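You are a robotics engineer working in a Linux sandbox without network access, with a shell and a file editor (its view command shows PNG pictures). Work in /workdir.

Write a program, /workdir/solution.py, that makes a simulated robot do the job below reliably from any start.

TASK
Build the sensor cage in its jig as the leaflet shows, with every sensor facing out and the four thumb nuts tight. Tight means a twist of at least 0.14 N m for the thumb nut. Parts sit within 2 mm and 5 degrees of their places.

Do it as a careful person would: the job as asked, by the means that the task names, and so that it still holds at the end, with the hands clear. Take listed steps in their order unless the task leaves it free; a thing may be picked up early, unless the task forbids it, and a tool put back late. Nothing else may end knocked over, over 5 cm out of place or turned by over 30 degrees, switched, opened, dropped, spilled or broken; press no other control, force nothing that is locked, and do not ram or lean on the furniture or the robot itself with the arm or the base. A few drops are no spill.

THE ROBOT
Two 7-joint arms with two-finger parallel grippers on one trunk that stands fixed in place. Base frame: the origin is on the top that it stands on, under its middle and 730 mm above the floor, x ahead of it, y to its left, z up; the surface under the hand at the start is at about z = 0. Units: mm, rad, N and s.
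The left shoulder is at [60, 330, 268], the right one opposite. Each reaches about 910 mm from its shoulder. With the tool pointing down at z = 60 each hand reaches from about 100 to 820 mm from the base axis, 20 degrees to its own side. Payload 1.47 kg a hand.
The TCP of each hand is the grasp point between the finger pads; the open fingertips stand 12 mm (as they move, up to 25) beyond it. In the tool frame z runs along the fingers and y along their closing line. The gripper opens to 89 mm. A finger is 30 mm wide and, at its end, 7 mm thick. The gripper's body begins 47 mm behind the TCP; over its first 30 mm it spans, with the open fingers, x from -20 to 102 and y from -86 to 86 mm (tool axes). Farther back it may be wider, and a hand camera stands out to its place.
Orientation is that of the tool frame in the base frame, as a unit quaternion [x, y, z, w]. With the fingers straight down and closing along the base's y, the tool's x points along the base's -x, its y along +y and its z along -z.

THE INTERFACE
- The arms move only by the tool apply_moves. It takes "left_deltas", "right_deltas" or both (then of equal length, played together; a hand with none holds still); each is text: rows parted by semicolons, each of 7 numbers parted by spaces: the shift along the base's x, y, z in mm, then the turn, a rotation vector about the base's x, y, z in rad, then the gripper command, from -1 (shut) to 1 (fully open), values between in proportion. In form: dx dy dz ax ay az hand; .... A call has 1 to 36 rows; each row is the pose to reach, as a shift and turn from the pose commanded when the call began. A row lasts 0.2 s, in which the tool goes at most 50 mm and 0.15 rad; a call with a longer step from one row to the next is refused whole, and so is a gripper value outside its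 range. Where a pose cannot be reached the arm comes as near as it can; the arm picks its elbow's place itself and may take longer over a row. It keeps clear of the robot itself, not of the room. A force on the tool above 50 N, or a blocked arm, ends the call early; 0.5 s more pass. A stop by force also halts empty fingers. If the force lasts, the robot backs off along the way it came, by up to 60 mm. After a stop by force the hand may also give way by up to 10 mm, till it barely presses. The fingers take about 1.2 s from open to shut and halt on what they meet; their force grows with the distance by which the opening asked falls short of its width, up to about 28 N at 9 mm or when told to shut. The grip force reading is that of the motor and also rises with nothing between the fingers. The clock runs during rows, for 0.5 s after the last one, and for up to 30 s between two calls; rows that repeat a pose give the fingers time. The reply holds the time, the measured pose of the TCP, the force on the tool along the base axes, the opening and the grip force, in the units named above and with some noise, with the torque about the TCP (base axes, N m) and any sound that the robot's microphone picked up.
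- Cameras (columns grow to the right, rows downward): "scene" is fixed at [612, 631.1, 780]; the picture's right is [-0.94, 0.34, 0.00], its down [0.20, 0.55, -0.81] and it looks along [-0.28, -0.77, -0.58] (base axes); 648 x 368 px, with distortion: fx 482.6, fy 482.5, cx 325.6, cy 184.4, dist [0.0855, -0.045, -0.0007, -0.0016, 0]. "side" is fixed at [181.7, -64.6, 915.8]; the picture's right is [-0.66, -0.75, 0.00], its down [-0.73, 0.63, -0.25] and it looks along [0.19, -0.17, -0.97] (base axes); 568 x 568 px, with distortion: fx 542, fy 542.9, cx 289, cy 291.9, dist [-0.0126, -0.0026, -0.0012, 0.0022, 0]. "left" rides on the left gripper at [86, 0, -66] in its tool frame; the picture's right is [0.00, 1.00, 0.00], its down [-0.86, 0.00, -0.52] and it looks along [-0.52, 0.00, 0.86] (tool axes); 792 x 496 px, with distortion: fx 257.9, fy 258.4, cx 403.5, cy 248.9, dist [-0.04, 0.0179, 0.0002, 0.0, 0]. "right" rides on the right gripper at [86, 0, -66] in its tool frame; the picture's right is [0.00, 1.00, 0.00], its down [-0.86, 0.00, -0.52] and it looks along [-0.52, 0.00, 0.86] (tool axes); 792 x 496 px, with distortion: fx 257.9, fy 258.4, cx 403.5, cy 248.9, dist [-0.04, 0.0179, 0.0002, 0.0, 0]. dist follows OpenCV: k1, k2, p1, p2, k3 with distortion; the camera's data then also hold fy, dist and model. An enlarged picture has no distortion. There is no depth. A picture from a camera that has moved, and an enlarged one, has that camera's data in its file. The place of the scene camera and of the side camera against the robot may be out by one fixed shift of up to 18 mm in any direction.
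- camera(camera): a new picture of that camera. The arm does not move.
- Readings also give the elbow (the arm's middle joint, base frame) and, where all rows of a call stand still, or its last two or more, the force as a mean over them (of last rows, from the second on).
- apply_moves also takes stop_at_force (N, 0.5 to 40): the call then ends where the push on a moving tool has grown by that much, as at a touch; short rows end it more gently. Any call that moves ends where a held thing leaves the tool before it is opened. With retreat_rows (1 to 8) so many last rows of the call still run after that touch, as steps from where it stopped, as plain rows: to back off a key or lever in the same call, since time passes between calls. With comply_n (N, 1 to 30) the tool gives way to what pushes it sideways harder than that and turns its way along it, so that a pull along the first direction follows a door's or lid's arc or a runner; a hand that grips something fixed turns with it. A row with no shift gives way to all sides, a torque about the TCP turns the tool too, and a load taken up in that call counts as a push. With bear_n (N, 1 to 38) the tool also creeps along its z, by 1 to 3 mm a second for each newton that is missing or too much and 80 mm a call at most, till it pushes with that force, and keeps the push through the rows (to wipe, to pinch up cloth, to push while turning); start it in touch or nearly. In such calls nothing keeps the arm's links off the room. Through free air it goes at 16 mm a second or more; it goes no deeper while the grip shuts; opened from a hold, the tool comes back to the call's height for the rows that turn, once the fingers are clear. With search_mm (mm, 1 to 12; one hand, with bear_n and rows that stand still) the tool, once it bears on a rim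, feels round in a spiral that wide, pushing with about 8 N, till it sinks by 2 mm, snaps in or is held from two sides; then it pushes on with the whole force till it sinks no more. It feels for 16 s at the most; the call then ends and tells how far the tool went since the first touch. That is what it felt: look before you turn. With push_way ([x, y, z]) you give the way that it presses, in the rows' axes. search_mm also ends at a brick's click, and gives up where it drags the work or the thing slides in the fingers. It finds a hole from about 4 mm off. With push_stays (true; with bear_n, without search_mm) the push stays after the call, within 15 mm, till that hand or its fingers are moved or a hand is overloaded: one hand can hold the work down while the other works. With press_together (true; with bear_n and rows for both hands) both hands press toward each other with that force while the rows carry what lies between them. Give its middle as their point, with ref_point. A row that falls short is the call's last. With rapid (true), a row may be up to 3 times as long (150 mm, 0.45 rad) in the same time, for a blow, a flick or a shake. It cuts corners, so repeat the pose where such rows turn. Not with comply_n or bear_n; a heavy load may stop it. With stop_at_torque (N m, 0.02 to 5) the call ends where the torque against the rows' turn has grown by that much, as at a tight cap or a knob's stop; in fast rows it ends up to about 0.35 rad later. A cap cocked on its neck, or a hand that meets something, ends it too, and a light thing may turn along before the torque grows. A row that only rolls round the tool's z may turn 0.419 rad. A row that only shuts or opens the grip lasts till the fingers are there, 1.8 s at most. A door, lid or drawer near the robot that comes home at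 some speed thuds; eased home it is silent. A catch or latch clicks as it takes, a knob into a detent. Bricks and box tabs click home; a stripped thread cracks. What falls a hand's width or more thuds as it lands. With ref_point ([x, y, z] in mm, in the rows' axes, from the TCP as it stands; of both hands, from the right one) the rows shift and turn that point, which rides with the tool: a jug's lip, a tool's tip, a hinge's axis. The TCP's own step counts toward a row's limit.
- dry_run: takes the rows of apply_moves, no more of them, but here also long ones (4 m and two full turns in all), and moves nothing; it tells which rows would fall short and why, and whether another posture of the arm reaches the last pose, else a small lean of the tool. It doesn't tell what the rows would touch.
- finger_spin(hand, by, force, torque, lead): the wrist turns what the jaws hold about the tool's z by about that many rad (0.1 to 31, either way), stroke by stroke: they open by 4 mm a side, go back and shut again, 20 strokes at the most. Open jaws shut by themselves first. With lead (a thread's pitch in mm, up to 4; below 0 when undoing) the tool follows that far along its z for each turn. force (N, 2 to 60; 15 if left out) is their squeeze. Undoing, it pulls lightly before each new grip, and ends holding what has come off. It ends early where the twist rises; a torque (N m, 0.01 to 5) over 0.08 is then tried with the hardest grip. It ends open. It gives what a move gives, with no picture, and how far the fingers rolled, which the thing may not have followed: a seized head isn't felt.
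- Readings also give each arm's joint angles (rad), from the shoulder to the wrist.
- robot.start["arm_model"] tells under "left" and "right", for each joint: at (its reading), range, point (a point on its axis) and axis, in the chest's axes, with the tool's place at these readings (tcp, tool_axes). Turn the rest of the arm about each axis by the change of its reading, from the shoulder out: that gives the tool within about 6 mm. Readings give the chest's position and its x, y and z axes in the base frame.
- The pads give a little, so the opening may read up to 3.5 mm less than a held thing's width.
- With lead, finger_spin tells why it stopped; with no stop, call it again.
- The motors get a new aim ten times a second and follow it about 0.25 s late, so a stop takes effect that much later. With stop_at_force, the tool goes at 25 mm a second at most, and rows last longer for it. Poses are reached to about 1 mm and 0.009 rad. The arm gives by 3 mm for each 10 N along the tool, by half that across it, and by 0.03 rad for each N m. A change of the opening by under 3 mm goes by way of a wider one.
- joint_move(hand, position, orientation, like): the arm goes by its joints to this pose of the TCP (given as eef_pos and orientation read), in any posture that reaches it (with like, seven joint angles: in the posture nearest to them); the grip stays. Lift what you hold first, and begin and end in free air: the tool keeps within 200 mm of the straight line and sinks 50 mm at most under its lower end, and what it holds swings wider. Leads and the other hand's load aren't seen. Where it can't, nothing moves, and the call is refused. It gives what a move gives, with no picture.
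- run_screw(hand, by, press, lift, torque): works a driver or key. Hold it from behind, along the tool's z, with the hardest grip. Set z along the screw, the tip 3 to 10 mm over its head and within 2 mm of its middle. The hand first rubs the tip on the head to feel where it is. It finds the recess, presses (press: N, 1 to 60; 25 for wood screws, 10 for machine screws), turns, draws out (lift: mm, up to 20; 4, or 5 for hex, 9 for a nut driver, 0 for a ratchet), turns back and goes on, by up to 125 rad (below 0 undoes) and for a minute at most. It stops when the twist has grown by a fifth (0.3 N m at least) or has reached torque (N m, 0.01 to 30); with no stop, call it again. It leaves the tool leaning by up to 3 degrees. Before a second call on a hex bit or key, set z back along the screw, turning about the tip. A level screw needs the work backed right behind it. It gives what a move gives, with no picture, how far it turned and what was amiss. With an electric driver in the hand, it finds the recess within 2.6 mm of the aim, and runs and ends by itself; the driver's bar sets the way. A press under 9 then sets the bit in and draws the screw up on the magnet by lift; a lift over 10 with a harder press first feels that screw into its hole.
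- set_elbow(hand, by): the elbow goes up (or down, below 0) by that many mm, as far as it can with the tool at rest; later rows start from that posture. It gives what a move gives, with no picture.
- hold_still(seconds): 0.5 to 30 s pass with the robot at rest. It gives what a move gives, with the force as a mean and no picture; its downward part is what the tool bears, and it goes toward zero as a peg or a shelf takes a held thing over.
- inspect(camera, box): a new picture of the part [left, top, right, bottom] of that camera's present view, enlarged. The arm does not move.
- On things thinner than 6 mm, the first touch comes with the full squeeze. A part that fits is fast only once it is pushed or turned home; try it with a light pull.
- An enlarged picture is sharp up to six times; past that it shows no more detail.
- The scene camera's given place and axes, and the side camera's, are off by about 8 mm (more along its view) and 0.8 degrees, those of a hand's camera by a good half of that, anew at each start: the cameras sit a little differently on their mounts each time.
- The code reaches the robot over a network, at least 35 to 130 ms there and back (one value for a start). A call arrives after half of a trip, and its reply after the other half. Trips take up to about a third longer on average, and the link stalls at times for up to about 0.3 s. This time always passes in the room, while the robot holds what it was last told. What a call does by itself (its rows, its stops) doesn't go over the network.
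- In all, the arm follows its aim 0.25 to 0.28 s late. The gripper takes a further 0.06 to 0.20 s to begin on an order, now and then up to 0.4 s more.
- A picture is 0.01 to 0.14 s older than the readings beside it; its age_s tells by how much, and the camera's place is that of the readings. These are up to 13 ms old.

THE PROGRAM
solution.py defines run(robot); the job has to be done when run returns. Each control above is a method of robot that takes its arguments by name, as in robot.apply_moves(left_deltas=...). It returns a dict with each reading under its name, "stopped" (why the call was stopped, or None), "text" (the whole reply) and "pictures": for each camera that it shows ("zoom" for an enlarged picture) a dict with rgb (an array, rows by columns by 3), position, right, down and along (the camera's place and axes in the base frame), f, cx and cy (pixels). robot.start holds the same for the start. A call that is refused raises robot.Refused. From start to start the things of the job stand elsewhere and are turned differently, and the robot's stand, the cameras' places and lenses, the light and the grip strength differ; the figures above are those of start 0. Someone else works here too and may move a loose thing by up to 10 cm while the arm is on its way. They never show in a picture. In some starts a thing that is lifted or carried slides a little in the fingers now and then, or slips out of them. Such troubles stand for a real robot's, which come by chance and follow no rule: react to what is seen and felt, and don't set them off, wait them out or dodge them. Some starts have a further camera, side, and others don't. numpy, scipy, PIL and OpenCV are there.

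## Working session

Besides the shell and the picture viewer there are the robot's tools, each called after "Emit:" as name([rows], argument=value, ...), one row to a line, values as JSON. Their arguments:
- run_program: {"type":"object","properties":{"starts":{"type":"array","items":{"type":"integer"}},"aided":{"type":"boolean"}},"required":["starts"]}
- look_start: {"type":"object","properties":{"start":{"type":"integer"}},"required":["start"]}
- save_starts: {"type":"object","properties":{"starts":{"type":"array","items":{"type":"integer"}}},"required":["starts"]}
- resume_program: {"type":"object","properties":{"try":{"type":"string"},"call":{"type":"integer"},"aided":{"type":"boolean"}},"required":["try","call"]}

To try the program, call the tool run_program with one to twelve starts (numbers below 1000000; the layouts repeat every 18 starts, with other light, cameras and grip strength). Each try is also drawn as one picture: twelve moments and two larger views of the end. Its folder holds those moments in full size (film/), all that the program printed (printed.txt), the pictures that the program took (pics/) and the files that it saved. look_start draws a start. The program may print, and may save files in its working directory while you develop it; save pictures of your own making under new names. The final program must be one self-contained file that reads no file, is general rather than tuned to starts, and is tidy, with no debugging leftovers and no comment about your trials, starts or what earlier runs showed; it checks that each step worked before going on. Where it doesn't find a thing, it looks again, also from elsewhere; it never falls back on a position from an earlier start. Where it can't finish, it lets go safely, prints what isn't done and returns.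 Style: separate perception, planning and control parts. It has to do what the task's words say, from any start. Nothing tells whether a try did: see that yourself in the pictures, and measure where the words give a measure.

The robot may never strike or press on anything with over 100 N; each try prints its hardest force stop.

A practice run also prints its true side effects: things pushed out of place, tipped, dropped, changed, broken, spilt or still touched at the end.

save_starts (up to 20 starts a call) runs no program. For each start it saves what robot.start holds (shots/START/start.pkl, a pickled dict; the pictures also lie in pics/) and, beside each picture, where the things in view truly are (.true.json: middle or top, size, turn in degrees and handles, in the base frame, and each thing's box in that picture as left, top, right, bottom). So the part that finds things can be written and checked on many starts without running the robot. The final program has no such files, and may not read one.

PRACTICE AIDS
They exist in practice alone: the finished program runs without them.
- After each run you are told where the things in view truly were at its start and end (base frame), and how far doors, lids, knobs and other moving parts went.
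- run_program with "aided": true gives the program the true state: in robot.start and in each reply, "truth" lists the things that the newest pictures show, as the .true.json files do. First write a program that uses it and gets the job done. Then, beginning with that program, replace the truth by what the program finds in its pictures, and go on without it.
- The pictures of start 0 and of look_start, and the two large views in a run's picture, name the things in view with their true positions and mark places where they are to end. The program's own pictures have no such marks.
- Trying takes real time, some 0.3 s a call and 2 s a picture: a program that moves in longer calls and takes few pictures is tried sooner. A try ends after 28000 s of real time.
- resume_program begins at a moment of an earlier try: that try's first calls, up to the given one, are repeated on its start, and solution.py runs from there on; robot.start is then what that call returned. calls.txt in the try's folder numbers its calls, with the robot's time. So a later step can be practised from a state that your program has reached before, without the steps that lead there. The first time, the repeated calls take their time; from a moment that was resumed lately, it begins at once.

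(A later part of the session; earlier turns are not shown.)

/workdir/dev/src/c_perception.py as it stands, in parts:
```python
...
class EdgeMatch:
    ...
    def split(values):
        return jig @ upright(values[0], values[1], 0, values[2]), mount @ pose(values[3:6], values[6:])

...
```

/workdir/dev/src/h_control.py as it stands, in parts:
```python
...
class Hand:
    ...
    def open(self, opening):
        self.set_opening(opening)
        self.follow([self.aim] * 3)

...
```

Emit:
run_program(starts=[100,101,102,103,104,105,106,107,108,109,110,111])

```text
start 100: the program ran to its end; ended at 564 s after 342 calls; force stops 0; side effects: none; picture: runs/013_start100/film.png
truly, at the start (base frame, mm): corner post middle [462.0, -183.0, 46.0], turned -90.0 degrees; sensor panel middle [413.0, -530.0, 41.0], turned -94.0 degrees; corner post middle [461.0, -231.0, 46.0], turned -90.0 degrees; sensor panel middle [449.0, -532.0, 41.0], turned -94.0 degrees; corner post middle [514.0, -183.0, 46.0], turned -90.0 degrees; sensor panel middle [485.0, -534.0, 41.0], turned -94.0 degrees; corner post middle [513.0, -231.0, 46.0], turned -90.0 degrees; sensor panel middle [521.0, -537.0, 41.0], turned -94.0 degrees; slip ring panel middle [145.0, -462.0, 17.0], turned -130.0 degrees; thumb nut middle [288.0, -487.0, 6.0], turned -178.0 degrees; thumb nut middle [520.0, -56.0, 6.0], turned 80.0 degrees; thumb nut middle [189.0, -314.0, 6.0], turned 100.0 degrees; thumb nut middle [252.0, -398.0, 6.0], turned 24.0 degrees; motor driver module middle [407.0, -12.0, 21.0], turned 0.0 degrees; gyro module middle [407.0, 42.0, 15.0], turned -90.0 degrees; panel rack middle [470.0, -534.0, 10.0], turned -94.0 degrees
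truly, at the end (base frame, mm): corner post middle [292.0, -394.0, 48.0], turned -92.0 degrees; sensor panel middle [335.0, -397.0, 50.0], turned 0.0 degrees; corner post middle [292.0, -305.0, 48.0], turned -90.0 degrees; sensor panel middle [383.0, -351.0, 50.0], turned 89.0 degrees; corner post middle [380.0, -394.0, 48.0], turned -90.0 degrees; sensor panel middle [290.0, -349.0, 50.0], turned -90.0 degrees; corner post middle [380.0, -306.0, 48.0], turned -90.0 degrees; sensor panel middle [337.0, -304.0, 50.0], turned 179.0 degrees; slip ring panel middle [336.0, -350.0, 103.0], turned -90.0 degrees; thumb nut middle [380.0, -394.0, 98.0], turned -141.0 degrees; thumb nut middle [520.0, -56.0, 6.0], turned 80.0 degrees; thumb nut middle [189.0, -314.0, 6.0], turned 100.0 degrees; thumb nut middle [252.0, -398.0, 6.0], turned 24.0 degrees; cage base middle [336.0, -350.0, 52.0], turned -90.0 degrees; red blade fuse middle [368.0, 378.0, 19.0], turned 0.0 degrees; round buzzer middle [314.0, 378.0, 19.0], turned -90.0 degrees
thumb nut a move was refused: it found no way there; nothing moved
thumb nut a move was refused: it found no way there; nothing moved
real 914 s; cpu 89 troubles 2

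start 101: the program ran to its end; ended at 1137 s after 617 calls; force stops 0; side effects: none; picture: runs/013_start101/film.png
truly, at the start (base frame, mm): corner post middle [204.0, -104.0, 46.0], turned -67.0 degrees; sensor panel middle [282.0, -508.0, 41.0], turned -86.0 degrees; corner post middle [223.0, -149.0, 46.0], turned -67.0 degrees; sensor panel middle [318.0, -506.0, 41.0], turned -86.0 degrees; corner post middle [252.0, -84.0, 46.0], turned -67.0 degrees; sensor panel middle [354.0, -504.0, 41.0], turned -86.0 degrees; corner post middle [270.0, -129.0, 46.0], turned -67.0 degrees; sensor panel middle [390.0, -501.0, 41.0], turned -86.0 degrees; slip ring panel middle [99.0, -449.0, 17.0], turned 178.0 degrees; thumb nut middle [349.0, -144.0, 6.0], turned 98.0 degrees; thumb nut middle [388.0, -57.0, 6.0], turned -18.0 degrees; thumb nut middle [398.0, -263.0, 6.0], turned -64.0 degrees; thumb nut middle [364.0, -416.0, 6.0], turned 121.0 degrees; tape measure middle [466.0, -585.0, 33.0], turned -170.0 degrees; panel rack middle [339.0, -505.0, 10.0], turned -86.0 degrees; motor driver module middle [357.0, 38.0, 21.0], turned 0.0 degrees
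truly, at the end (base frame, mm): corner post middle [453.0, -256.0, 8.0], turned -37.0 degrees; sensor panel middle [284.0, -345.0, 50.0], turned -1.0 degrees; corner post middle [330.0, -344.0, 48.0], turned -90.0 degrees; sensor panel middle [287.0, -253.0, 50.0], turned 180.0 degrees; corner post middle [330.0, -256.0, 48.0], turned -90.0 degrees; sensor panel middle [348.0, -505.0, 41.0], turned -88.0 degrees; corner post middle [242.0, -255.0, 48.0], turned -90.0 degrees; sensor panel middle [333.0, -300.0, 50.0], turned 90.0 degrees; slip ring panel middle [99.0, -449.0, 17.0], turned 178.0 degrees; thumb nut middle [242.0, -344.0, 98.0], turned 69.0 degrees; thumb nut middle [242.0, -256.0, 98.0], turned -47.0 degrees; thumb nut middle [330.0, -255.0, 98.0], turned -53.0 degrees; thumb nut middle [330.0, -343.0, 98.0], turned 159.0 degrees; cage base middle [286.0, -300.0, 52.0], turned -90.0 degrees; panel rack middle [334.0, -505.0, 10.0], turned -88.0 degrees; peg board middle [193.0, -135.0, 12.0], turned -67.0 degrees
corner post a move was refused: it found no way there; nothing moved
corner post no corner post found
sensor panel no sensor panel found
sensor panel no sensor panel found
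slip ring panel a move was refused: it found no way there; nothing moved
slip ring panel a move was refused: it found no way there; nothing moved
real 1676 s; cpu 234 troubles 6

start 102: the program ran to its end; ended at 746 s after 459 calls; force stops 0; side effects: none; picture: runs/013_start102/film.png
truly, at the start (base frame, mm): corner post middle [273.0, -108.0, 46.0], turned -93.0 degrees; sensor panel middle [264.0, -545.0, 41.0], turned -88.0 degrees; corner post middle [270.0, -156.0, 46.0], turned -93.0 degrees; sensor panel middle [300.0, -544.0, 41.0], turned -88.0 degrees; corner post middle [324.0, -111.0, 46.0], turned -93.0 degrees; sensor panel middle [336.0, -542.0, 41.0], turned -88.0 degrees; corner post middle [322.0, -159.0, 46.0], turned -93.0 degrees; sensor panel middle [372.0, -541.0, 41.0], turned -88.0 degrees; slip ring panel middle [109.0, -465.0, 17.0], turned 148.0 degrees; thumb nut middle [433.0, -125.0, 6.0], turned -81.0 degrees; thumb nut middle [182.0, -39.0, 6.0], turned -151.0 degrees; thumb nut middle [403.0, -337.0, 6.0], turned -2.0 degrees; thumb nut middle [135.0, -219.0, 6.0], turned 86.0 degrees; motor driver module middle [357.0, 38.0, 21.0], turned 0.0 degrees; insulating tape middle [586.0, -20.0, 10.0], turned 165.0 degrees; gyro module middle [357.0, 92.0, 15.0], turned -90.0 degrees
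truly, at the end (base frame, mm): corner post middle [330.0, -256.0, 48.0], turned -90.0 degrees; sensor panel middle [286.0, -346.0, 50.0], turned 0.0 degrees; corner post middle [469.0, -515.0, 8.0], turned 72.0 degrees; sensor panel middle [286.0, -254.0, 50.0], turned 180.0 degrees; corner post middle [330.0, -344.0, 48.0], turned -90.0 degrees; sensor panel middle [332.0, -301.0, 50.0], turned 90.0 degrees; corner post middle [437.0, -312.0, 8.0], turned -129.0 degrees; sensor panel middle [505.0, -331.0, 12.0], turned -91.0 degrees; slip ring panel middle [286.0, -300.0, 103.0], turned 179.0 degrees; thumb nut middle [433.0, -125.0, 6.0], turned -81.0 degrees; thumb nut middle [182.0, -39.0, 6.0], turned -151.0 degrees; thumb nut middle [330.0, -344.0, 98.0], turned 15.0 degrees; thumb nut middle [135.0, -219.0, 6.0], turned 86.0 degrees; cage base middle [286.0, -300.0, 52.0], turned -90.0 degrees; cage leaflet middle [629.0, -301.0, 133.0], turned -91.0 degrees; peg board middle [249.0, -131.0, 12.0], turned -94.0 degrees
corner post a move was refused: it found no way there; nothing moved
corner post a move was refused: it found no way there; nothing moved
sensor panel a move was refused: it found no way there; nothing moved
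sensor panel no sensor panel found
thumb nut a move was refused: it found no way there; nothing moved
thumb nut a move was refused: it found no way there; nothing moved
real 1172 s; cpu 164 troubles 6

start 103: the program ran to its end; ended at 565 s after 342 calls; force stops 0; side effects: none; picture: runs/013_start103/film.png
truly, at the start (base frame, mm): corner post middle [220.0, -169.0, 46.0], turned -71.0 degrees; sensor panel middle [332.0, -472.0, 41.0], turned -96.0 degrees; corner post middle [235.0, -214.0, 46.0], turned -71.0 degrees; sensor panel middle [368.0, -476.0, 41.0], turned -96.0 degrees; corner post middle [269.0, -152.0, 46.0], turned -71.0 degrees; sensor panel middle [404.0, -480.0, 41.0], turned -96.0 degrees; corner post middle [284.0, -198.0, 46.0], turned -71.0 degrees; sensor panel middle [440.0, -484.0, 41.0], turned -96.0 degrees; slip ring panel middle [6.0, -526.0, 17.0], turned -130.0 degrees; thumb nut middle [366.0, -350.0, 6.0], turned -20.0 degrees; thumb nut middle [31.0, -238.0, 6.0], turned -100.0 degrees; thumb nut middle [427.0, -224.0, 6.0], turned 168.0 degrees; thumb nut middle [362.0, -188.0, 6.0], turned -126.0 degrees; motor driver module middle [307.0, -12.0, 21.0], turned 0.0 degrees; gyro module middle [307.0, 42.0, 15.0], turned -90.0 degrees; purple blade fuse middle [241.0, -12.0, 19.0], turned -90.0 degrees
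truly, at the end (base frame, mm): corner post middle [280.0, -306.0, 48.0], turned -88.0 degrees; sensor panel middle [438.0, -361.0, 3.0], turned -63.0 degrees; corner post middle [281.0, -393.0, 48.0], turned -90.0 degrees; sensor panel middle [485.0, -455.0, 30.0], turned -103.0 degrees; corner post middle [472.0, -515.0, 8.0], turned 12.0 degrees; sensor panel middle [282.0, -350.0, 50.0], turned 90.0 degrees; corner post middle [354.0, -392.0, 8.0], turned -39.0 degrees; sensor panel middle [439.0, -484.0, 41.0], turned -96.0 degrees; slip ring panel middle [234.0, -350.0, 97.0], turned -90.0 degrees; thumb nut middle [280.0, -394.0, 98.0], turned -29.0 degrees; thumb nut middle [31.0, -238.0, 6.0], turned -100.0 degrees; thumb nut middle [487.0, -204.0, 6.0], turned 124.0 degrees; thumb nut middle [362.0, -188.0, 6.0], turned -126.0 degrees; cage base middle [236.0, -350.0, 52.0], turned -90.0 degrees; cage leaflet middle [597.0, -339.0, 133.0], turned -92.0 degrees; panel rack middle [387.0, -478.0, 10.0], turned -96.0 degrees
corner post a move was refused: it found no way there; nothing moved
corner post a move was refused: it found no way there; nothing moved
sensor panel a move was refused: it found no way there; nothing moved
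sensor panel a move was refused: it found no way there; nothing moved
thumb nut it slipped out of the fingers
thumb nut the fingers met something
real 923 s; cpu 131 troubles 6

start 104: the program ran to its end; ended at 753 s after 420 calls; force stops 0; side effects: none; picture: runs/013_start104/film.png
truly, at the start (base frame, mm): corner post middle [344.0, 26.0, 46.0], turned -93.0 degrees; sensor panel middle [377.0, -343.0, 41.0], turned -88.0 degrees; corner post middle [342.0, -22.0, 46.0], turned -93.0 degrees; sensor panel middle [413.0, -342.0, 41.0], turned -88.0 degrees; corner post middle [396.0, 23.0, 46.0], turned -93.0 degrees; sensor panel middle [449.0, -340.0, 41.0], turned -88.0 degrees; corner post middle [394.0, -25.0, 46.0], turned -93.0 degrees; sensor panel middle [485.0, -339.0, 41.0], turned -88.0 degrees; slip ring panel middle [274.0, -335.0, 17.0], turned -79.0 degrees; thumb nut middle [177.0, -141.0, 6.0], turned 47.0 degrees; thumb nut middle [259.0, 42.0, 14.0], turned -2.0 degrees; thumb nut middle [480.0, -161.0, 6.0], turned 128.0 degrees; thumb nut middle [303.0, 94.0, 6.0], turned -26.0 degrees; motor driver module middle [407.0, 188.0, 21.0], turned 0.0 degrees; peg board middle [321.0, 3.0, 12.0], turned -93.0 degrees; cage base middle [336.0, -150.0, 52.0], turned -90.0 degrees
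truly, at the end (base frame, mm): corner post middle [380.0, -194.0, 48.0], turned -180.0 degrees; sensor panel middle [336.0, -104.0, 50.0], turned 180.0 degrees; corner post middle [292.0, -194.0, 48.0], turned 179.0 degrees; sensor panel middle [336.0, -197.0, 50.0], turned 0.0 degrees; corner post middle [380.0, -106.0, 48.0], turned -91.0 degrees; sensor panel middle [382.0, -150.0, 50.0], turned 90.0 degrees; corner post middle [291.0, -106.0, 48.0], turned -90.0 degrees; sensor panel middle [289.0, -150.0, 50.0], turned -90.0 degrees; slip ring panel middle [336.0, -150.0, 103.0], turned -90.0 degrees; thumb nut middle [292.0, -106.0, 98.0], turned 85.0 degrees; thumb nut middle [292.0, -194.0, 98.0], turned -37.0 degrees; thumb nut middle [380.0, -106.0, 98.0], turned 166.0 degrees; thumb nut middle [380.0, -194.0, 98.0], turned -57.0 degrees; cage base middle [336.0, -150.0, 52.0], turned -90.0 degrees; peg board middle [324.0, 5.0, 12.0], turned -95.0 degrees; voltage regulator middle [341.0, 242.0, 20.0], turned 0.0 degrees
sensor panel the sensor panel is no longer there
thumb nut a move was refused: it found no way there; nothing moved
real 1360 s; cpu 113 troubles 2

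start 105: the program ran to its end; ended at 733 s after 409 calls; force stops 0; side effects: none; picture: runs/013_start105/film.png
truly, at the start (base frame, mm): corner post middle [323.0, 55.0, 46.0], turned -88.0 degrees; sensor panel middle [386.0, -320.0, 41.0], turned -93.0 degrees; corner post middle [325.0, 7.0, 46.0], turned -88.0 degrees; sensor panel middle [422.0, -322.0, 41.0], turned -93.0 degrees; corner post middle [375.0, 57.0, 46.0], turned -88.0 degrees; sensor panel middle [458.0, -324.0, 41.0], turned -93.0 degrees; corner post middle [377.0, 9.0, 46.0], turned -88.0 degrees; sensor panel middle [494.0, -325.0, 41.0], turned -93.0 degrees; slip ring panel middle [150.0, -176.0, 17.0], turned 44.0 degrees; thumb nut middle [500.0, -29.0, 6.0], turned 100.0 degrees; thumb nut middle [491.0, 61.0, 6.0], turned 26.0 degrees; thumb nut middle [466.0, -127.0, 6.0], turned 102.0 degrees; thumb nut middle [440.0, -73.0, 6.0], turned -73.0 degrees; motor driver module middle [407.0, 188.0, 21.0], turned 0.0 degrees; purple blade fuse middle [341.0, 188.0, 19.0], turned -90.0 degrees; orange blade fuse middle [275.0, 188.0, 19.0], turned -90.0 degrees
truly, at the end (base frame, mm): corner post middle [292.0, -194.0, 48.0], turned -180.0 degrees; sensor panel middle [336.0, -196.0, 50.0], turned 0.0 degrees; corner post middle [292.0, -106.0, 48.0], turned -180.0 degrees; sensor panel middle [382.0, -150.0, 50.0], turned 90.0 degrees; corner post middle [380.0, -106.0, 48.0], turned -90.0 degrees; sensor panel middle [336.0, -104.0, 50.0], turned -180.0 degrees; corner post middle [380.0, -194.0, 48.0], turned 180.0 degrees; sensor panel middle [290.0, -150.0, 50.0], turned -90.0 degrees; slip ring panel middle [336.0, -150.0, 103.0], turned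 0.0 degrees; thumb nut middle [380.0, -194.0, 98.0], turned 83.0 degrees; thumb nut middle [292.0, -106.0, 98.0], turned 13.0 degrees; thumb nut middle [380.0, -106.0, 98.0], turned 119.0 degrees; thumb nut middle [550.0, -140.0, 10.0], turned 90.0 degrees; cage base middle [336.0, -150.0, 52.0], turned -90.0 degrees; voltage regulator middle [341.0, 242.0, 20.0], turned 0.0 degrees; gyro module middle [407.0, 242.0, 15.0], turned -90.0 degrees
thumb nut it slipped out of the fingers
thumb nut the thumb nut is no longer there
real 1216 s; cpu 118 troubles 2

start 106: the program ran to its end; ended at 540 s after 292 calls; force stops 0; side effects: none; picture: runs/013_start106/film.png
truly, at the start (base frame, mm): corner post middle [448.0, 78.0, 46.0], turned -88.0 degrees; sensor panel middle [400.0, -299.0, 41.0], turned -86.0 degrees; corner post middle [449.0, 30.0, 46.0], turned -88.0 degrees; sensor panel middle [436.0, -297.0, 41.0], turned -86.0 degrees; corner post middle [500.0, 80.0, 46.0], turned -88.0 degrees; sensor panel middle [471.0, -294.0, 41.0], turned -86.0 degrees; corner post middle [501.0, 32.0, 46.0], turned -88.0 degrees; sensor panel middle [507.0, -292.0, 41.0], turned -86.0 degrees; slip ring panel middle [200.0, -390.0, 17.0], turned -58.0 degrees; thumb nut middle [289.0, -14.0, 6.0], turned 152.0 degrees; thumb nut middle [343.0, -275.0, 6.0], turned -180.0 degrees; thumb nut middle [177.0, -24.0, 6.0], turned 149.0 degrees; thumb nut middle [151.0, -138.0, 6.0], turned 122.0 degrees; tape measure middle [516.0, -435.0, 33.0], turned -170.0 degrees; panel rack middle [457.0, -295.0, 10.0], turned -86.0 degrees; motor driver module middle [407.0, 188.0, 21.0], turned 0.0 degrees
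truly, at the end (base frame, mm): corner post middle [448.0, 78.0, 46.0], turned -88.0 degrees; sensor panel middle [336.0, -232.0, 12.0], turned -1.0 degrees; corner post middle [449.0, 30.0, 46.0], turned -88.0 degrees; sensor panel middle [425.0, -150.0, 6.0], turned 90.0 degrees; corner post middle [500.0, 80.0, 46.0], turned -88.0 degrees; sensor panel middle [339.0, -63.0, 7.0], turned 180.0 degrees; corner post middle [501.0, 32.0, 46.0], turned -88.0 degrees; sensor panel middle [250.0, -148.0, 7.0], turned -90.0 degrees; slip ring panel middle [200.0, -390.0, 17.0], turned -58.0 degrees; thumb nut middle [289.0, -14.0, 6.0], turned 152.0 degrees; thumb nut middle [343.0, -275.0, 6.0], turned -180.0 degrees; thumb nut middle [380.0, -106.0, 98.0], turned 162.0 degrees; thumb nut middle [151.0, -138.0, 6.0], turned 122.0 degrees; cage base middle [336.0, -150.0, 52.0], turned -90.0 degrees; voltage regulator middle [341.0, 242.0, 20.0], turned 0.0 degrees; gyro module middle [407.0, 242.0, 15.0], turned -90.0 degrees
corner post no way to carry the corner post
corner post no way to carry the corner post
slip ring panel the arm was stopped (right hand): the arm was blocked (hand on something outside); the commanded pose is now the measured one
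slip ring panel the arm was stopped (right hand): the arm was blocked; the commanded pose is now the measured one
thumb nut the fingers met something
thumb nut the fingers met something
real 822 s; cpu 121 troubles 6

start 107: the program ran to its end; ended at 920 s after 498 calls; force stops 0; side effects: none; picture: runs/013_start107/film.png
truly, at the start (base frame, mm): corner post middle [412.0, -37.0, 46.0], turned -89.0 degrees; sensor panel middle [403.0, -427.0, 41.0], turned -93.0 degrees; corner post middle [413.0, -85.0, 46.0], turned -89.0 degrees; sensor panel middle [439.0, -429.0, 41.0], turned -93.0 degrees; corner post middle [464.0, -36.0, 46.0], turned -89.0 degrees; sensor panel middle [475.0, -431.0, 41.0], turned -93.0 degrees; corner post middle [465.0, -84.0, 46.0], turned -89.0 degrees; sensor panel middle [510.0, -433.0, 41.0], turned -93.0 degrees; slip ring panel middle [169.0, -456.0, 17.0], turned 122.0 degrees; thumb nut middle [444.0, -261.0, 6.0], turned 75.0 degrees; thumb nut middle [246.0, 8.0, 6.0], turned -64.0 degrees; thumb nut middle [192.0, -57.0, 6.0], turned -103.0 degrees; thumb nut middle [519.0, -327.0, 6.0], turned -96.0 degrees; peg board middle [391.0, -61.0, 12.0], turned -89.0 degrees; motor driver module middle [407.0, 88.0, 21.0], turned 0.0 degrees; insulating tape middle [636.0, 30.0, 10.0], turned 165.0 degrees
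truly, at the end (base frame, mm): corner post middle [380.0, -294.0, 48.0], turned -90.0 degrees; sensor panel middle [382.0, -249.0, 50.0], turned 90.0 degrees; corner post middle [379.0, -205.0, 48.0], turned -90.0 degrees; sensor panel middle [335.0, -296.0, 50.0], turned 0.0 degrees; corner post middle [291.0, -294.0, 48.0], turned -90.0 degrees; sensor panel middle [335.0, -204.0, 50.0], turned -179.0 degrees; corner post middle [291.0, -206.0, 48.0], turned -90.0 degrees; sensor panel middle [289.0, -250.0, 50.0], turned -90.0 degrees; slip ring panel middle [336.0, -250.0, 103.0], turned -180.0 degrees; thumb nut middle [380.0, -206.0, 98.0], turned 99.0 degrees; thumb nut middle [292.0, -294.0, 98.0], turned -116.0 degrees; thumb nut middle [292.0, -206.0, 98.0], turned -110.0 degrees; thumb nut middle [380.0, -294.0, 98.0], turned -81.0 degrees; cage base middle [336.0, -250.0, 52.0], turned -90.0 degrees; peg board middle [388.0, -61.0, 12.0], turned -89.0 degrees; panel rack middle [451.0, -428.0, 10.0], turned -92.0 degrees
sensor panel no sensor panel found
slip ring panel the arm was stopped (right hand): the arm was blocked; the commanded pose is now the measured one
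thumb nut the fingers did not shut on it
real 1529 s; cpu 145 troubles 3

start 108: the program ran to its end; ended at 672 s after 398 calls; force stops 0; side effects: none; picture: runs/013_start108/film.png
truly, at the start (base frame, mm): corner post middle [353.0, -25.0, 46.0], turned -93.0 degrees; sensor panel middle [432.0, -389.0, 41.0], turned -103.0 degrees; corner post middle [350.0, -72.0, 46.0], turned -93.0 degrees; sensor panel middle [468.0, -397.0, 41.0], turned -103.0 degrees; corner post middle [405.0, -27.0, 46.0], turned -93.0 degrees; sensor panel middle [503.0, -405.0, 41.0], turned -103.0 degrees; corner post middle [402.0, -75.0, 46.0], turned -93.0 degrees; sensor panel middle [538.0, -413.0, 41.0], turned -103.0 degrees; slip ring panel middle [168.0, -457.0, 17.0], turned 148.0 degrees; thumb nut middle [303.0, -63.0, 15.0], turned -73.0 degrees; thumb nut middle [482.0, -214.0, 6.0], turned -40.0 degrees; thumb nut middle [309.0, -406.0, 6.0], turned -105.0 degrees; thumb nut middle [240.0, -229.0, 6.0], turned 71.0 degrees; tape measure middle [516.0, -535.0, 33.0], turned -170.0 degrees; panel rack middle [488.0, -402.0, 10.0], turned -103.0 degrees; motor driver module middle [407.0, 88.0, 21.0], turned 0.0 degrees
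truly, at the end (base frame, mm): corner post middle [292.0, -205.0, 48.0], turned -179.0 degrees; sensor panel middle [336.0, -296.0, 50.0], turned 0.0 degrees; corner post middle [380.0, -293.0, 48.0], turned -90.0 degrees; sensor panel middle [382.0, -249.0, 50.0], turned 90.0 degrees; corner post middle [292.0, -293.0, 48.0], turned -89.0 degrees; sensor panel middle [336.0, -203.0, 50.0], turned 180.0 degrees; corner post middle [380.0, -205.0, 48.0], turned -90.0 degrees; sensor panel middle [289.0, -250.0, 50.0], turned -90.0 degrees; slip ring panel middle [336.0, -249.0, 103.0], turned -180.0 degrees; thumb nut middle [303.0, -62.0, 15.0], turned -73.0 degrees; thumb nut middle [380.0, -206.0, 98.0], turned -24.0 degrees; thumb nut middle [380.0, -294.0, 98.0], turned -64.0 degrees; thumb nut middle [240.0, -229.0, 6.0], turned 71.0 degrees; cage base middle [336.0, -250.0, 52.0], turned -90.0 degrees; voltage regulator middle [341.0, 142.0, 20.0], turned 0.0 degrees; gyro module middle [407.0, 142.0, 15.0], turned -90.0 degrees
sensor panel it slipped out of the fingers
thumb nut a move was refused: it found no way there; nothing moved
thumb nut a move was refused: it found no way there; nothing moved
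real 1138 s; cpu 101 troubles 3

start 109: the program ran to its end; ended at 726 s after 391 calls; force stops 0; side effects: none; picture: runs/013_start109/film.png
truly, at the start (base frame, mm): corner post middle [446.0, 41.0, 46.0], turned -100.0 degrees; sensor panel middle [268.0, -352.0, 41.0], turned -102.0 degrees; corner post middle [438.0, -6.0, 46.0], turned -100.0 degrees; sensor panel middle [303.0, -359.0, 41.0], turned -102.0 degrees; corner post middle [498.0, 32.0, 46.0], turned -100.0 degrees; sensor panel middle [338.0, -367.0, 41.0], turned -102.0 degrees; corner post middle [489.0, -15.0, 46.0], turned -100.0 degrees; sensor panel middle [374.0, -374.0, 41.0], turned -102.0 degrees; slip ring panel middle [161.0, -117.0, 17.0], turned -127.0 degrees; thumb nut middle [491.0, -134.0, 6.0], turned -54.0 degrees; thumb nut middle [401.0, -244.0, 6.0], turned 123.0 degrees; thumb nut middle [107.0, -6.0, 6.0], turned -5.0 degrees; thumb nut middle [196.0, 3.0, 6.0], turned -80.0 degrees; peg board middle [421.0, 21.0, 12.0], turned -100.0 degrees; motor driver module middle [407.0, 188.0, 21.0], turned 0.0 degrees; purple blade fuse middle [341.0, 188.0, 19.0], turned -90.0 degrees
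truly, at the end (base frame, mm): corner post middle [380.0, -106.0, 48.0], turned -89.0 degrees; sensor panel middle [449.0, -2.0, 21.0], turned -53.0 degrees; corner post middle [380.0, -194.0, 48.0], turned -92.0 degrees; sensor panel middle [382.0, -150.0, 50.0], turned 90.0 degrees; corner post middle [292.0, -105.0, 48.0], turned -90.0 degrees; sensor panel middle [336.0, -103.0, 50.0], turned 180.0 degrees; corner post middle [291.0, -194.0, 48.0], turned -90.0 degrees; sensor panel middle [290.0, -149.0, 50.0], turned -91.0 degrees; slip ring panel middle [336.0, -149.0, 103.0], turned -90.0 degrees; thumb nut middle [380.0, -106.0, 98.0], turned -15.0 degrees; thumb nut middle [292.0, -194.0, 98.0], turned 141.0 degrees; thumb nut middle [292.0, -106.0, 98.0], turned -11.0 degrees; thumb nut middle [380.0, -194.0, 98.0], turned -96.0 degrees; cage base middle [336.0, -150.0, 52.0], turned -90.0 degrees; peg board middle [420.0, 21.0, 12.0], turned -100.0 degrees; panel rack middle [317.0, -362.0, 10.0], turned -103.0 degrees
sensor panel the sensor panel is no longer there
sensor panel a move was refused: it found no way there; nothing moved
real 1298 s; cpu 97 troubles 2

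start 110: the program ran to its end; ended at 719 s after 411 calls; force stops 0; side effects: none; picture: runs/013_start110/film.png
truly, at the start (base frame, mm): corner post middle [386.0, 80.0, 46.0], turned -92.0 degrees; sensor panel middle [286.0, -360.0, 41.0], turned -105.0 degrees; corner post middle [384.0, 32.0, 46.0], turned -92.0 degrees; sensor panel middle [321.0, -369.0, 41.0], turned -105.0 degrees; corner post middle [438.0, 77.0, 46.0], turned -92.0 degrees; sensor panel middle [356.0, -378.0, 41.0], turned -105.0 degrees; corner post middle [436.0, 29.0, 46.0], turned -92.0 degrees; sensor panel middle [390.0, -388.0, 41.0], turned -105.0 degrees; slip ring panel middle [185.0, -357.0, 17.0], turned 173.0 degrees; thumb nut middle [266.0, 23.0, 14.0], turned -105.0 degrees; thumb nut middle [468.0, -102.0, 6.0], turned 115.0 degrees; thumb nut middle [445.0, -29.0, 6.0], turned -85.0 degrees; thumb nut middle [475.0, -277.0, 6.0], turned -133.0 degrees; tape measure middle [516.0, -435.0, 33.0], turned -170.0 degrees; panel rack middle [341.0, -375.0, 10.0], turned -105.0 degrees; peg board middle [363.0, 56.0, 12.0], turned -92.0 degrees
truly, at the end (base frame, mm): corner post middle [291.0, -106.0, 48.0], turned -90.0 degrees; sensor panel middle [335.0, -195.0, 50.0], turned 0.0 degrees; corner post middle [292.0, -194.0, 48.0], turned -89.0 degrees; sensor panel middle [382.0, -149.0, 50.0], turned 90.0 degrees; corner post middle [380.0, -193.0, 48.0], turned -90.0 degrees; sensor panel middle [336.0, -103.0, 50.0], turned -180.0 degrees; corner post middle [380.0, -105.0, 48.0], turned -90.0 degrees; sensor panel middle [289.0, -149.0, 50.0], turned -90.0 degrees; slip ring panel middle [185.0, -357.0, 17.0], turned 173.0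 degrees; thumb nut middle [292.0, -106.0, 98.0], turned -135.0 degrees; thumb nut middle [380.0, -194.0, 98.0], turned 129.0 degrees; thumb nut middle [292.0, -194.0, 98.0], turned -84.0 degrees; thumb nut middle [380.0, -106.0, 98.0], turned -95.0 degrees; cage base middle [336.0, -150.0, 52.0], turned -90.0 degrees; panel rack middle [330.0, -371.0, 10.0], turned -106.0 degrees; peg board middle [360.0, 56.0, 12.0], turned -93.0 degrees
slip ring panel a move was refused: it found no way there; nothing moved
slip ring panel a move was refused: it found no way there; nothing moved
thumb nut the thumb nut is no longer there
real 1192 s; cpu 101 troubles 3

start 111: the program ran to its end; ended at 782 s after 432 calls; force stops 0; side effects: none; picture: runs/013_start111/film.png
truly, at the start (base frame, mm): corner post middle [358.0, 49.0, 46.0], turned -90.0 degrees; sensor panel middle [305.0, -405.0, 41.0], turned -64.0 degrees; corner post middle [358.0, 1.0, 46.0], turned -90.0 degrees; sensor panel middle [337.0, -389.0, 41.0], turned -64.0 degrees; corner post middle [410.0, 49.0, 46.0], turned -90.0 degrees; sensor panel middle [369.0, -373.0, 41.0], turned -64.0 degrees; corner post middle [410.0, 1.0, 46.0], turned -90.0 degrees; sensor panel middle [402.0, -357.0, 41.0], turned -64.0 degrees; slip ring panel middle [479.0, -172.0, 17.0], turned -158.0 degrees; thumb nut middle [181.0, -30.0, 6.0], turned -53.0 degrees; thumb nut middle [217.0, -150.0, 6.0], turned -177.0 degrees; thumb nut middle [258.0, 1.0, 14.0], turned 171.0 degrees; thumb nut middle [476.0, 51.0, 6.0], turned -92.0 degrees; motor driver module middle [407.0, 188.0, 21.0], turned 0.0 degrees; purple blade fuse middle [341.0, 188.0, 19.0], turned -90.0 degrees; peg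 board middle [336.0, 25.0, 12.0], turned -90.0 degrees
truly, at the end (base frame, mm): corner post middle [292.0, -105.0, 48.0], turned -89.0 degrees; sensor panel middle [382.0, -149.0, 50.0], turned 90.0 degrees; corner post middle [292.0, -194.0, 48.0], turned -90.0 degrees; sensor panel middle [336.0, -103.0, 50.0], turned 180.0 degrees; corner post middle [380.0, -194.0, 48.0], turned -91.0 degrees; sensor panel middle [290.0, -149.0, 50.0], turned -90.0 degrees; corner post middle [380.0, -106.0, 48.0], turned -90.0 degrees; sensor panel middle [401.0, -357.0, 41.0], turned -62.0 degrees; slip ring panel middle [336.0, -149.0, 103.0], turned 180.0 degrees; thumb nut middle [292.0, -194.0, 98.0], turned -60.0 degrees; thumb nut middle [380.0, -194.0, 94.0], turned 173.0 degrees; thumb nut middle [292.0, -106.0, 98.0], turned 164.0 degrees; thumb nut middle [380.0, -106.0, 98.0], turned -74.0 degrees; cage base middle [336.0, -150.0, 52.0], turned -90.0 degrees; peg board middle [336.0, 25.0, 12.0], turned -90.0 degrees; voltage regulator middle [341.0, 242.0, 20.0], turned 0.0 degrees
sensor panel a move was refused: it found no way there; nothing moved
sensor panel a move was refused: it found no way there; nothing moved
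thumb nut it slipped out of the fingers
real 1372 s; cpu 137 troubles 3
```

```bash
cd /workdir/runs; for s in 100 101 102 103 104 105 106 107 108 109 110 111; do echo "== $s"; grep -B2 "TROUBLE" 013_start$s/log.txt | grep -v "^--$\|inspect\|TROUBLE.*refused" | sed -E 's/ +/ /g; s/\[ /[/g; s/ \]/]/g; s/F \[.*\] T \[[^]]*\]//; s/it found no way there; nothing moved//; s/-- joint_move REFUSED/REF/' | grep "REF\|TROUBLE\|thud\|stopp" | cut -c1-170 | uniq | head -8; done
```

```text
== 100
REF pick>travel  [189.62 -313.15 168.] [-0.47 -0.67 0.35 2.77 -2.89 -1.02 0.46]
REF pick>travel  [188.29 -315.27 168.] [-0.53 -0.69 0.35 2.78 -2.87 -1.03 1.18]
== 101
REF place>travel  [545.2 -197.13 347.36] [-0.55 -0.46 0.57 2.4 -1.66 -0.2 1.21]
 TROUBLE find no corner post found
 TROUBLE find no sensor panel found
REF find>examine>travel  [97.93 -448.13 168.] [-2.32 -0.87 0.55 2.82 -2.69 -1.15 0.72]
== 102
REF place>travel  [551.51 -222.07 347.19] [-0.6 -0.45 0.57 2.4 -1.66 -0.2 1.53]
REF place>travel  [551.5 -222.09 347.18] [-0.6 -0.45 0.57 2.4 -1.66 -0.2 0.75]
REF place>travel  [551.51 -222.12 347.19] [-0.6 -0.45 0.57 2.4 -1.66 -0.2 -0.16]
 TROUBLE find no sensor panel found
REF pick>travel  [133.22 -220.76 168.] [-0.05 -0.85 0.55 2.81 -2.69 -1.13 2.09]
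REF pick>travel  [133.32 -220.42 168.] [-0.05 -0.84 0.55 2.81 -2.69 -1.12 2.1]
== 103
REF place>travel  [555.41 -319.63 351.92] [-0.68 -0.44 0.45 2.4 -1.73 -0.21 2.]
REF place>travel  [555.41 -319.63 351.92] [-0.68 -0.44 0.45 2.4 -1.73 -0.21 1.93]
REF place>travel  [555.42 -319.6 351.92] [-0.68 -0.44 0.45 2.4 -1.73 -0.21 -1.24]
REF place>travel  [555.41 -319.63 351.92] [-0.68 -0.44 0.45 2.4 -1.73 -0.21 1.87]
300 509s apply pick [427.8 -222.9 167.6]  w 0.0 16.4 el -313 stopped in row 5 (right hand): the held thing left the tool; the commanded pose is now the measured one 
 TROUBLE pick it slipped out of the fingers
323 548s apply pick {'stop_at_force': 6} [487.7 -203.9 42.1]  w 29.0 0.1 el -295 stopped in row 3 (right hand): the force on the tool changed by as much as was asked; the
 TROUBLE pick the fingers met something
== 104
 TROUBLE pick the sensor panel is no longer there
REF find>examine>travel  [175.97 -140.47 168.] [-0.15 -1.53 0.9 2.81 0.91 1.73 2.38]
== 105
307 531s joint place>travel [380.3 -195.3 167.6]  w 0.1 17.7 el -320 [0.1 -0.35 0.29 2.56 0.13 0.92 0.69] heard: thud
 TROUBLE place>travel it slipped out of the fingers
 TROUBLE pick the thumb nut is no longer there
== 106
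 TROUBLE plan>plan no way to carry the corner post
174 324s joint find>examine>travel [259.4 -355.4 193.6]  w 16.1 0.1 el -271 [-0.98 -0.32 0.55 2.46 -2.84 -1.1 2.54] stopped (right hand): the arm was blocked (hand on som
 TROUBLE find>examine>travel the arm was stopped (right hand): the arm was blocked (hand on something outside); the commanded pose is now the measured one
201 370s joint find>examine>travel [260.5 -342.7 193.4]  w 37.8 0.1 el -269 [-0.95 -0.34 0.56 2.48 -2.82 -1.1 2.55] stopped (right hand): the arm was blocked; the command
 TROUBLE find>examine>travel the arm was stopped (right hand): the arm was blocked; the commanded pose is now the measured one
254 484s apply pick [156.9 -138.6 169.3]  w 29.3 0.1 el -391 stopped in row 1 (right hand): the arm was blocked (forearm on something outside); the commanded pose is now 
255 486s apply pick {'stop_at_force': 6} [159.3 -139.1 170.1]  w 29.3 0.2 el -377 stopped in row 1 (right hand): the arm was blocked (forearm on something outside); the c
 TROUBLE pick the fingers met something
== 107
 TROUBLE find no sensor panel found
310 532s joint find>examine>travel [194.1 -445.7 188.7]  w 16.1 0.1 el -239 [-1.44 -0.46 0.33 2.61 -2.8 -1.06 -2.52] stopped (right hand): the arm was blocked; the comman
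 TROUBLE find>examine>travel the arm was stopped (right hand): the arm was blocked; the commanded pose is now the measured one
 TROUBLE pick the fingers did not shut on it
== 108
 TROUBLE pick it slipped out of the fingers
REF find>examine>travel  [208.18 -240.9 168.] [-0.14 -0.82 0.35 2.82 -2.74 -0.9 0.23]
== 109
 TROUBLE pick the sensor panel is no longer there
REF place>travel  [513.41 -73.82 374.55] [0. -0.42 0.48 2.39 -1.06 0.23 -1.27]
== 110
REF find>examine>travel  [177.6 -395.34 168.] [-1.97 -0.59 0.75 2.73 -2.62 -1.22 2.51]
 TROUBLE pick the thumb nut is no longer there
== 111
REF find>examine>travel  [342.37 210.14 168.] [0.45 0.71 0.9 1.48 -0.58 1.23 -2.42]
REF find>examine>travel  [342.37 210.14 168.] [0.45 0.71 0.9 1.48 -0.58 1.23 1.07]
322 554s apply pick [219.1 -149.7 168.5]  w 0.0 20.9 el -364 heard: thud
 TROUBLE pick it slipped out of the fingers
```

```bash
cd /workdir/runs; for s in 103 105 108 111; do echo "== $s"; grep -B7 "TROUBLE.*slipped" 013_start$s/log.txt | grep -v "^--$\|inspect\|TROUBLE" | sed -E 's/ +/ /g; s/\[ /[/g; s/ \]/]/g; s/T \[[^]]*\]//; s/yaw.*moved/moved/' | cut -c1-150; done; python - <<'E'
import re,numpy as np
for s in range(100,112):
    ref=None; out=[]
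    for l in open(f'/workdir/runs/013_start{s}/log.txt'):
        if 'PLAN' in l: ref=None
        if 'FIT' in l and 'in_hand' in l:
            m=re.search(r'FIT (\d+) (\w+) (\w+).*moved \[(.*?)\] \[(.*?)\] sup (.*)',l)
            v=np.array(m[4].split()+m[5].split(),float)[[0,2,4]]
            if ref is None: ref=v; continue
            d=v-ref
            if np.abs(d).max()>0.9: out.append(f'#{m[1]} {m[2]} {m[3]} {np.round(d,1)} s{m[6]}')
    print(s,*out,sep=' | ')
E
```

```text
== 103
295 502s apply pick [426. -224.7 47.6] F [0.2 -0.3 0.5]  w 29.2 0.1 el -316 
296 503s apply pick {'stop_at_force': 6} [428. -224.2 28.4] F [-0.2 -0.2 0.]  w 29.2 0.1 el -316 
297 505s apply pick [428.1 -224.1 28.5] F [-0.07 -0.08 0.21]  w 19.8 22.9 el -316 
 FIT 62 nut pick>in_hand [298] [428.19 -223.79 0.39] moved [-0.21 0. 0.23] [0. 0.32 -0.] sup 1.00
299 507s apply pick [426.6 -224.4 49.2] F [0.8 -0.3 -0.6]  w 19.8 22.8 el -317 
300 509s apply pick [427.8 -222.9 167.6] F [0.3 0.8 0.5]  w 0.0 16.4 el -313 stopped in row 5 (right hand): the held thing left the tool; the commande
== 105
 FIT 75 nut pick>in_hand [303] [438.48 -73.73 -0.03] moved [-0.14 0.05 -0.16] [-0.02 0.06 -0.] sup 1.00
304 527s apply pick [439.8 -74.2 46.4] F [-0.8 -0.4 -0.7]  w 19.2 24.8 el -260 
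305 529s apply pick [436.7 -73.2 168.8] F [0.4 0.2 -0.4]  w 19.2 23.7 el -299 
 FIT 76 nut pick>in_hand [306] [435.92 -73.73 141.27] moved [-0.12 0. -0.18] [-0. 0.21 -0.] sup 1.00
307 531s joint place>travel [380.3 -195.3 167.6] F [0. -0.6 -0.2]  w 0.1 17.7 el -320 [0.1 -0.35 0.29 2.56 0.13 0.92 0.69] heard: thud
== 108
164 278s apply pick [504.3 -406.4 109.5] F [-0.3 0.3 0.5]  w 16.0 0.1 el -341 
165 280s apply pick {'stop_at_force': 6} [502.3 -405.2 84.7] F [0.5 -0.9 -0.1]  w 16.0 0.1 el -346 
166 282s apply pick [502.5 -405.3 84.8] F [0.71 -0.35 0.08]  w 2.0 24.6 el -346 
 FIT 39 panel pick>in_hand [167] [504.42 -404.69 6.41] moved [-0.08 0.98 -0.29] [-0.56 -0.08 0.23] sup 0.66
168 284s apply pick [503.6 -404.4 103.7] F [0. 0. -0.7]  w 1.6 23.8 el -341 
169 286s apply pick [503.3 -404.6 197.6] F [-0.4 0. -0.7]  w 0.0 16.5 el -337 
== 111
317 547s apply pick [218. -149.4 45.8] F [0.1 -0.2 0.6]  w 29.1 0.1 el -319 
318 549s apply pick {'stop_at_force': 6} [217.6 -149.7 28.2] F [0. -0.1 0.4]  w 29.1 0.0 el -312 
319 550s apply pick [217.6 -149.8 28.1] F [0.15 -0.52 -0.17]  w 20.1 27.7 el -312 
 FIT 71 nut pick>in_hand [320] [217.59 -149.5 0.61] moved [0.24 0.29 0.09] [-0.11 0.17 0.] sup 0.98
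321 552s apply pick [217.7 -149.8 47.9] F [-0.7 0. 0.4]  w 20.1 27.6 el -326 
322 554s apply pick [219.1 -149.7 168.5] F [-0.6 -0.8 -0.1]  w 0.0 20.9 el -364 heard: thud
100 | #5 post pick [1.2 0.5 1.5] s0.95 | #6 post place [1.2 0.4 1.5] s0.94 | #19 post pick [1.2 0.5 1.6] s0.93 | #20 post place [1.2 0.5 1.5] s0.95 | #33 panel pick [-1.8 -0.6 -0.9] s0.89 | #34 panel place [-2.  -0.6 -1. ] s0.98 | #48 panel place [-1.9 -0.7 -1. ] s0.93 | #54 panel pick [-1.8 -0.4 -1. ] s0.85 | #55 panel place [-1.9 -0.5 -1.1] s1.00
101 | #13 post pick [1.9 0.7 2.1] s0.95 | #14 post place [1.8 0.7 2.1] s0.91
102 | #5 post pick [0.9 0.8 1.5] s0.92 | #6 post place [1.  0.6 1.4] s0.93 | #12 post pick [0.9 0.9 1.6] s0.91 | #13 post place [1.1 0.5 1.4] s0.94 | #44 panel pick [1.  0.  0.5] s0.96 | #64 lid pick [-0.4  1.5  0.4] s0.53
103 | #19 post pick [1.3 0.3 1.3] s0.93 | #43 panel pick [-1.5 -0.6 -0.8] s0.98 | #55 nut pick [0.3 1.6 0.3] s0.97 | #56 nut place [0.2 1.6 0.3] s0.95
104 | #5 post pick [2.4 0.1 2.2] s0.96 | #6 post place [2.4 0.1 2.1] s0.96
105 | #5 post pick [2.2 0.4 2.2] s0.96 | #6 post place [2.3 0.3 2.2] s0.95 | #12 post pick [2.  0.2 1.8] s0.95 | #13 post place [2.  0.3 1.9] s0.96
106
107 | #33 panel pick [ 1.1 -0.2  0.6] s0.90 | #40 panel pick [1.4 0.2 0.8] s0.60 | #48 panel pick [1.2 0.1 0.6] s0.80 | #61 panel pick [-1.1 -0.5 -0.6] s0.86 | #62 panel place [-1.  -0.6 -0.6] s0.99
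108 | #20 post place [-1.   0.8 -0.1] s0.93 | #34 panel place [1.7 0.2 0.8] s0.97 | #66 lid pick [ 0.3 -0.8 -1.5] s0.63 | #67 lid place [ 1.  -0.7 -0.3] s0.75
109 | #5 post pick [1.9 0.5 2. ] s0.80 | #6 post place [1.7 0.6 2. ] s0.86 | #12 post pick [-1.3  0.7 -1.4] s0.67 | #13 post place [-1.9 -0.8 -1.6] s0.68 | #19 post pick [-1.   0.8  0.1] s0.90 | #20 post place [-1.1  0.8  0.1] s0.91 | #27 post place [-0.1  1.7 -0.4] s0.90 | #42 panel pick [ 1.  -0.1  0.8] s0.87
110 | #19 post pick [-1.4 -0.1 -1.2] s0.94 | #20 post place [-1.7  0.3 -1. ] s0.94 | #27 post place [-0.4  0.5 -1. ] s0.74 | #33 panel pick [-2.5 -0.5 -1.4] s0.94 | #34 panel place [-2.4 -0.6 -1.3] s1.00 | #40 panel pick [-1.  -0.5 -0.4] s0.85 | #41 panel place [-2.2 -0.7 -1.1] s1.00 | #47 panel pick [-1.2 -0.5 -0.5] s0.98 | #48 panel place [-1.9 -0.  -1.1] s0.96 | #54 panel pick [-2.2 -0.8 -1.1] s0.87
111 | #19 post pick [2.7 0.2 2.5] s0.94 | #20 post place [2.5 0.5 2.5] s0.91 | #34 panel pick [-3.  -0.3 -1.6] s0.44 | #35 panel place [-2.1 -0.7 -1.2] s0.98 | #57 lid pick [-1.1  1.4 -1. ] s0.65 | #58 lid place [-0.4  1.  -0.6] s0.69 | #83 nut place [-0.1  1.   0.2] s0.89
```

```bash
cd /workdir/runs; f() { echo "== $1"; grep -m1 -B$3 "$2" 013_start$1/log.txt | grep -v "inspect\|FIT" | sed -E 's/ +/ /g; s/\[ /[/g; s/ \]/]/g; s/F \[.*\] T \[[^]]*\]//; s/it found no way there; nothing moved//; s/w [0-9.]+ [0-9.]+//; s/>travel//' | cut -c1-175; }; f 100 REFUSED 5; f 101 REFUSED 3; f 104 REFUSED 2; f 108 REFUSED 2; f 109 REFUSED 3; f 110 REFUSED 2; f 106 "forearm on" 4; f 111 REFUSED 1
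```

```text
== 100
286 495s joint pick [472.7 -441.1 315.8]   el -292 [-0.28 -0.54 0.16 2.51 -0.56 0.72 0.32] 
287 496s joint pick [552.4 -397.1 386.9]   el -274 [-0.46 -0.5 0.3 2.46 -1.16 0.25 0.37] 
288 498s joint pick [554.7 -304. 351.9]   el -259 [-0.66 -0.45 0.45 2.42 -1.65 -0.22 0.31] 
289 499s joint pick [458.9 -277.7 259.2]   el -256 [-0.83 -0.39 0.59 2.35 -2.3 -0.66 0.42] 
290 500s joint pick [309.6 -349.5 230.7]   el -263 [-1. -0.33 0.73 2.28 -2.89 -1.12 0.47] 
-- joint_move REFUSED pick  [189.62 -313.15 168.] [-0.47 -0.67 0.35 2.77 -2.89 -1.02 0.46]
== 101
153 270s joint place [357.1 -282.3 229.3]   el -290 [-0.19 -0.63 0.3 2.57 0.19 1.18 1.5] 
154 272s joint place [480.3 -356.3 309.9]   el -274 [-0.32 -0.57 0.39 2.51 -0.41 0.72 1.4] 
155 274s joint place [558.4 -297. 379.1]   el -262 [-0.44 -0.51 0.49 2.45 -1.03 0.27 1.3] 
-- joint_move REFUSED place  [545.2 -197.13 347.36] [-0.55 -0.46 0.57 2.4 -1.66 -0.2 1.21]
== 104
377 672s joint find>examine [176.4 -140.9 167.8]   el -256 [-0.11 -1.49 0.89 2.82 0.9 1.69 1.01] 
-- joint_move REFUSED find>examine  [175.97 -140.47 168.] [-0.15 -1.53 0.9 2.81 0.91 1.73 2.38]
== 108
345 601s joint find>examine [299.4 -259.1 230.1]   el -263 [-0.65 -0.34 0.74 2.28 -2.89 -1.12 -1.54] 
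346 604s joint find>examine [299. -259.2 229.8]   el -267 [-0.66 -0.34 0.75 2.29 -2.89 -1.12 0.23] 
-- joint_move REFUSED find>examine  [208.18 -240.9 168.] [-0.14 -0.82 0.35 2.82 -2.74 -0.9 0.23]
== 109
249 423s joint place [267.5 -191.4 230.3]   el -276 [-0.38 -0.34 0.76 2.28 -2.88 -1.13 1.07] 
250 425s joint place [347.8 -37. 258.1]   el -279 [-0.25 -0.37 0.66 2.32 -2.28 -0.68 0.29] 
251 426s joint place [450.5 2. 345.3]   el -292 [-0.11 -0.39 0.56 2.35 -1.72 -0.21 -0.45] 
-- joint_move REFUSED place  [513.41 -73.82 374.55] [0. -0.42 0.48 2.39 -1.06 0.23 -1.27]
== 110
240 404s joint find>examine [355.7 -45.3 258.2]   el -282 [-0.27 -0.38 0.66 2.33 -2.26 -0.67 1.43] 
241 406s joint find>examine [271.3 -196.9 230.4]   el -269 [-0.42 -0.35 0.77 2.29 -2.87 -1.13 2.49] 
-- joint_move REFUSED find>examine  [177.6 -395.34 168.] [-1.97 -0.59 0.75 2.73 -2.62 -1.22 2.51]
== 106
 PLAN 2.26 [152.18 -137.84 28.3] yaw -22.5 up [-0.48 0.28] [-0.12 -1.68 0.9 2.82 0.95 1.87 0.53] [0.1 -0.31 0.3 2.6 0.12 0.84 0.71] seat 3
251 481s joint pick [151.3 -136.9 167.8]   el -267 [-0.08 -1.63 0.89 2.83 0.93 1.81 0.57] 
252 483s apply pick [153.6 -138.2 168.4]   el -391 stopped in row 1 (right hand): the arm was blocked (forearm on something outside); the commanded pose is now the measured on
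== 111
 SENSOR -0.005
-- joint_move REFUSED find>examine  [342.37 210.14 168.] [0.45 0.71 0.9 1.48 -0.58 1.23 -2.42]
```

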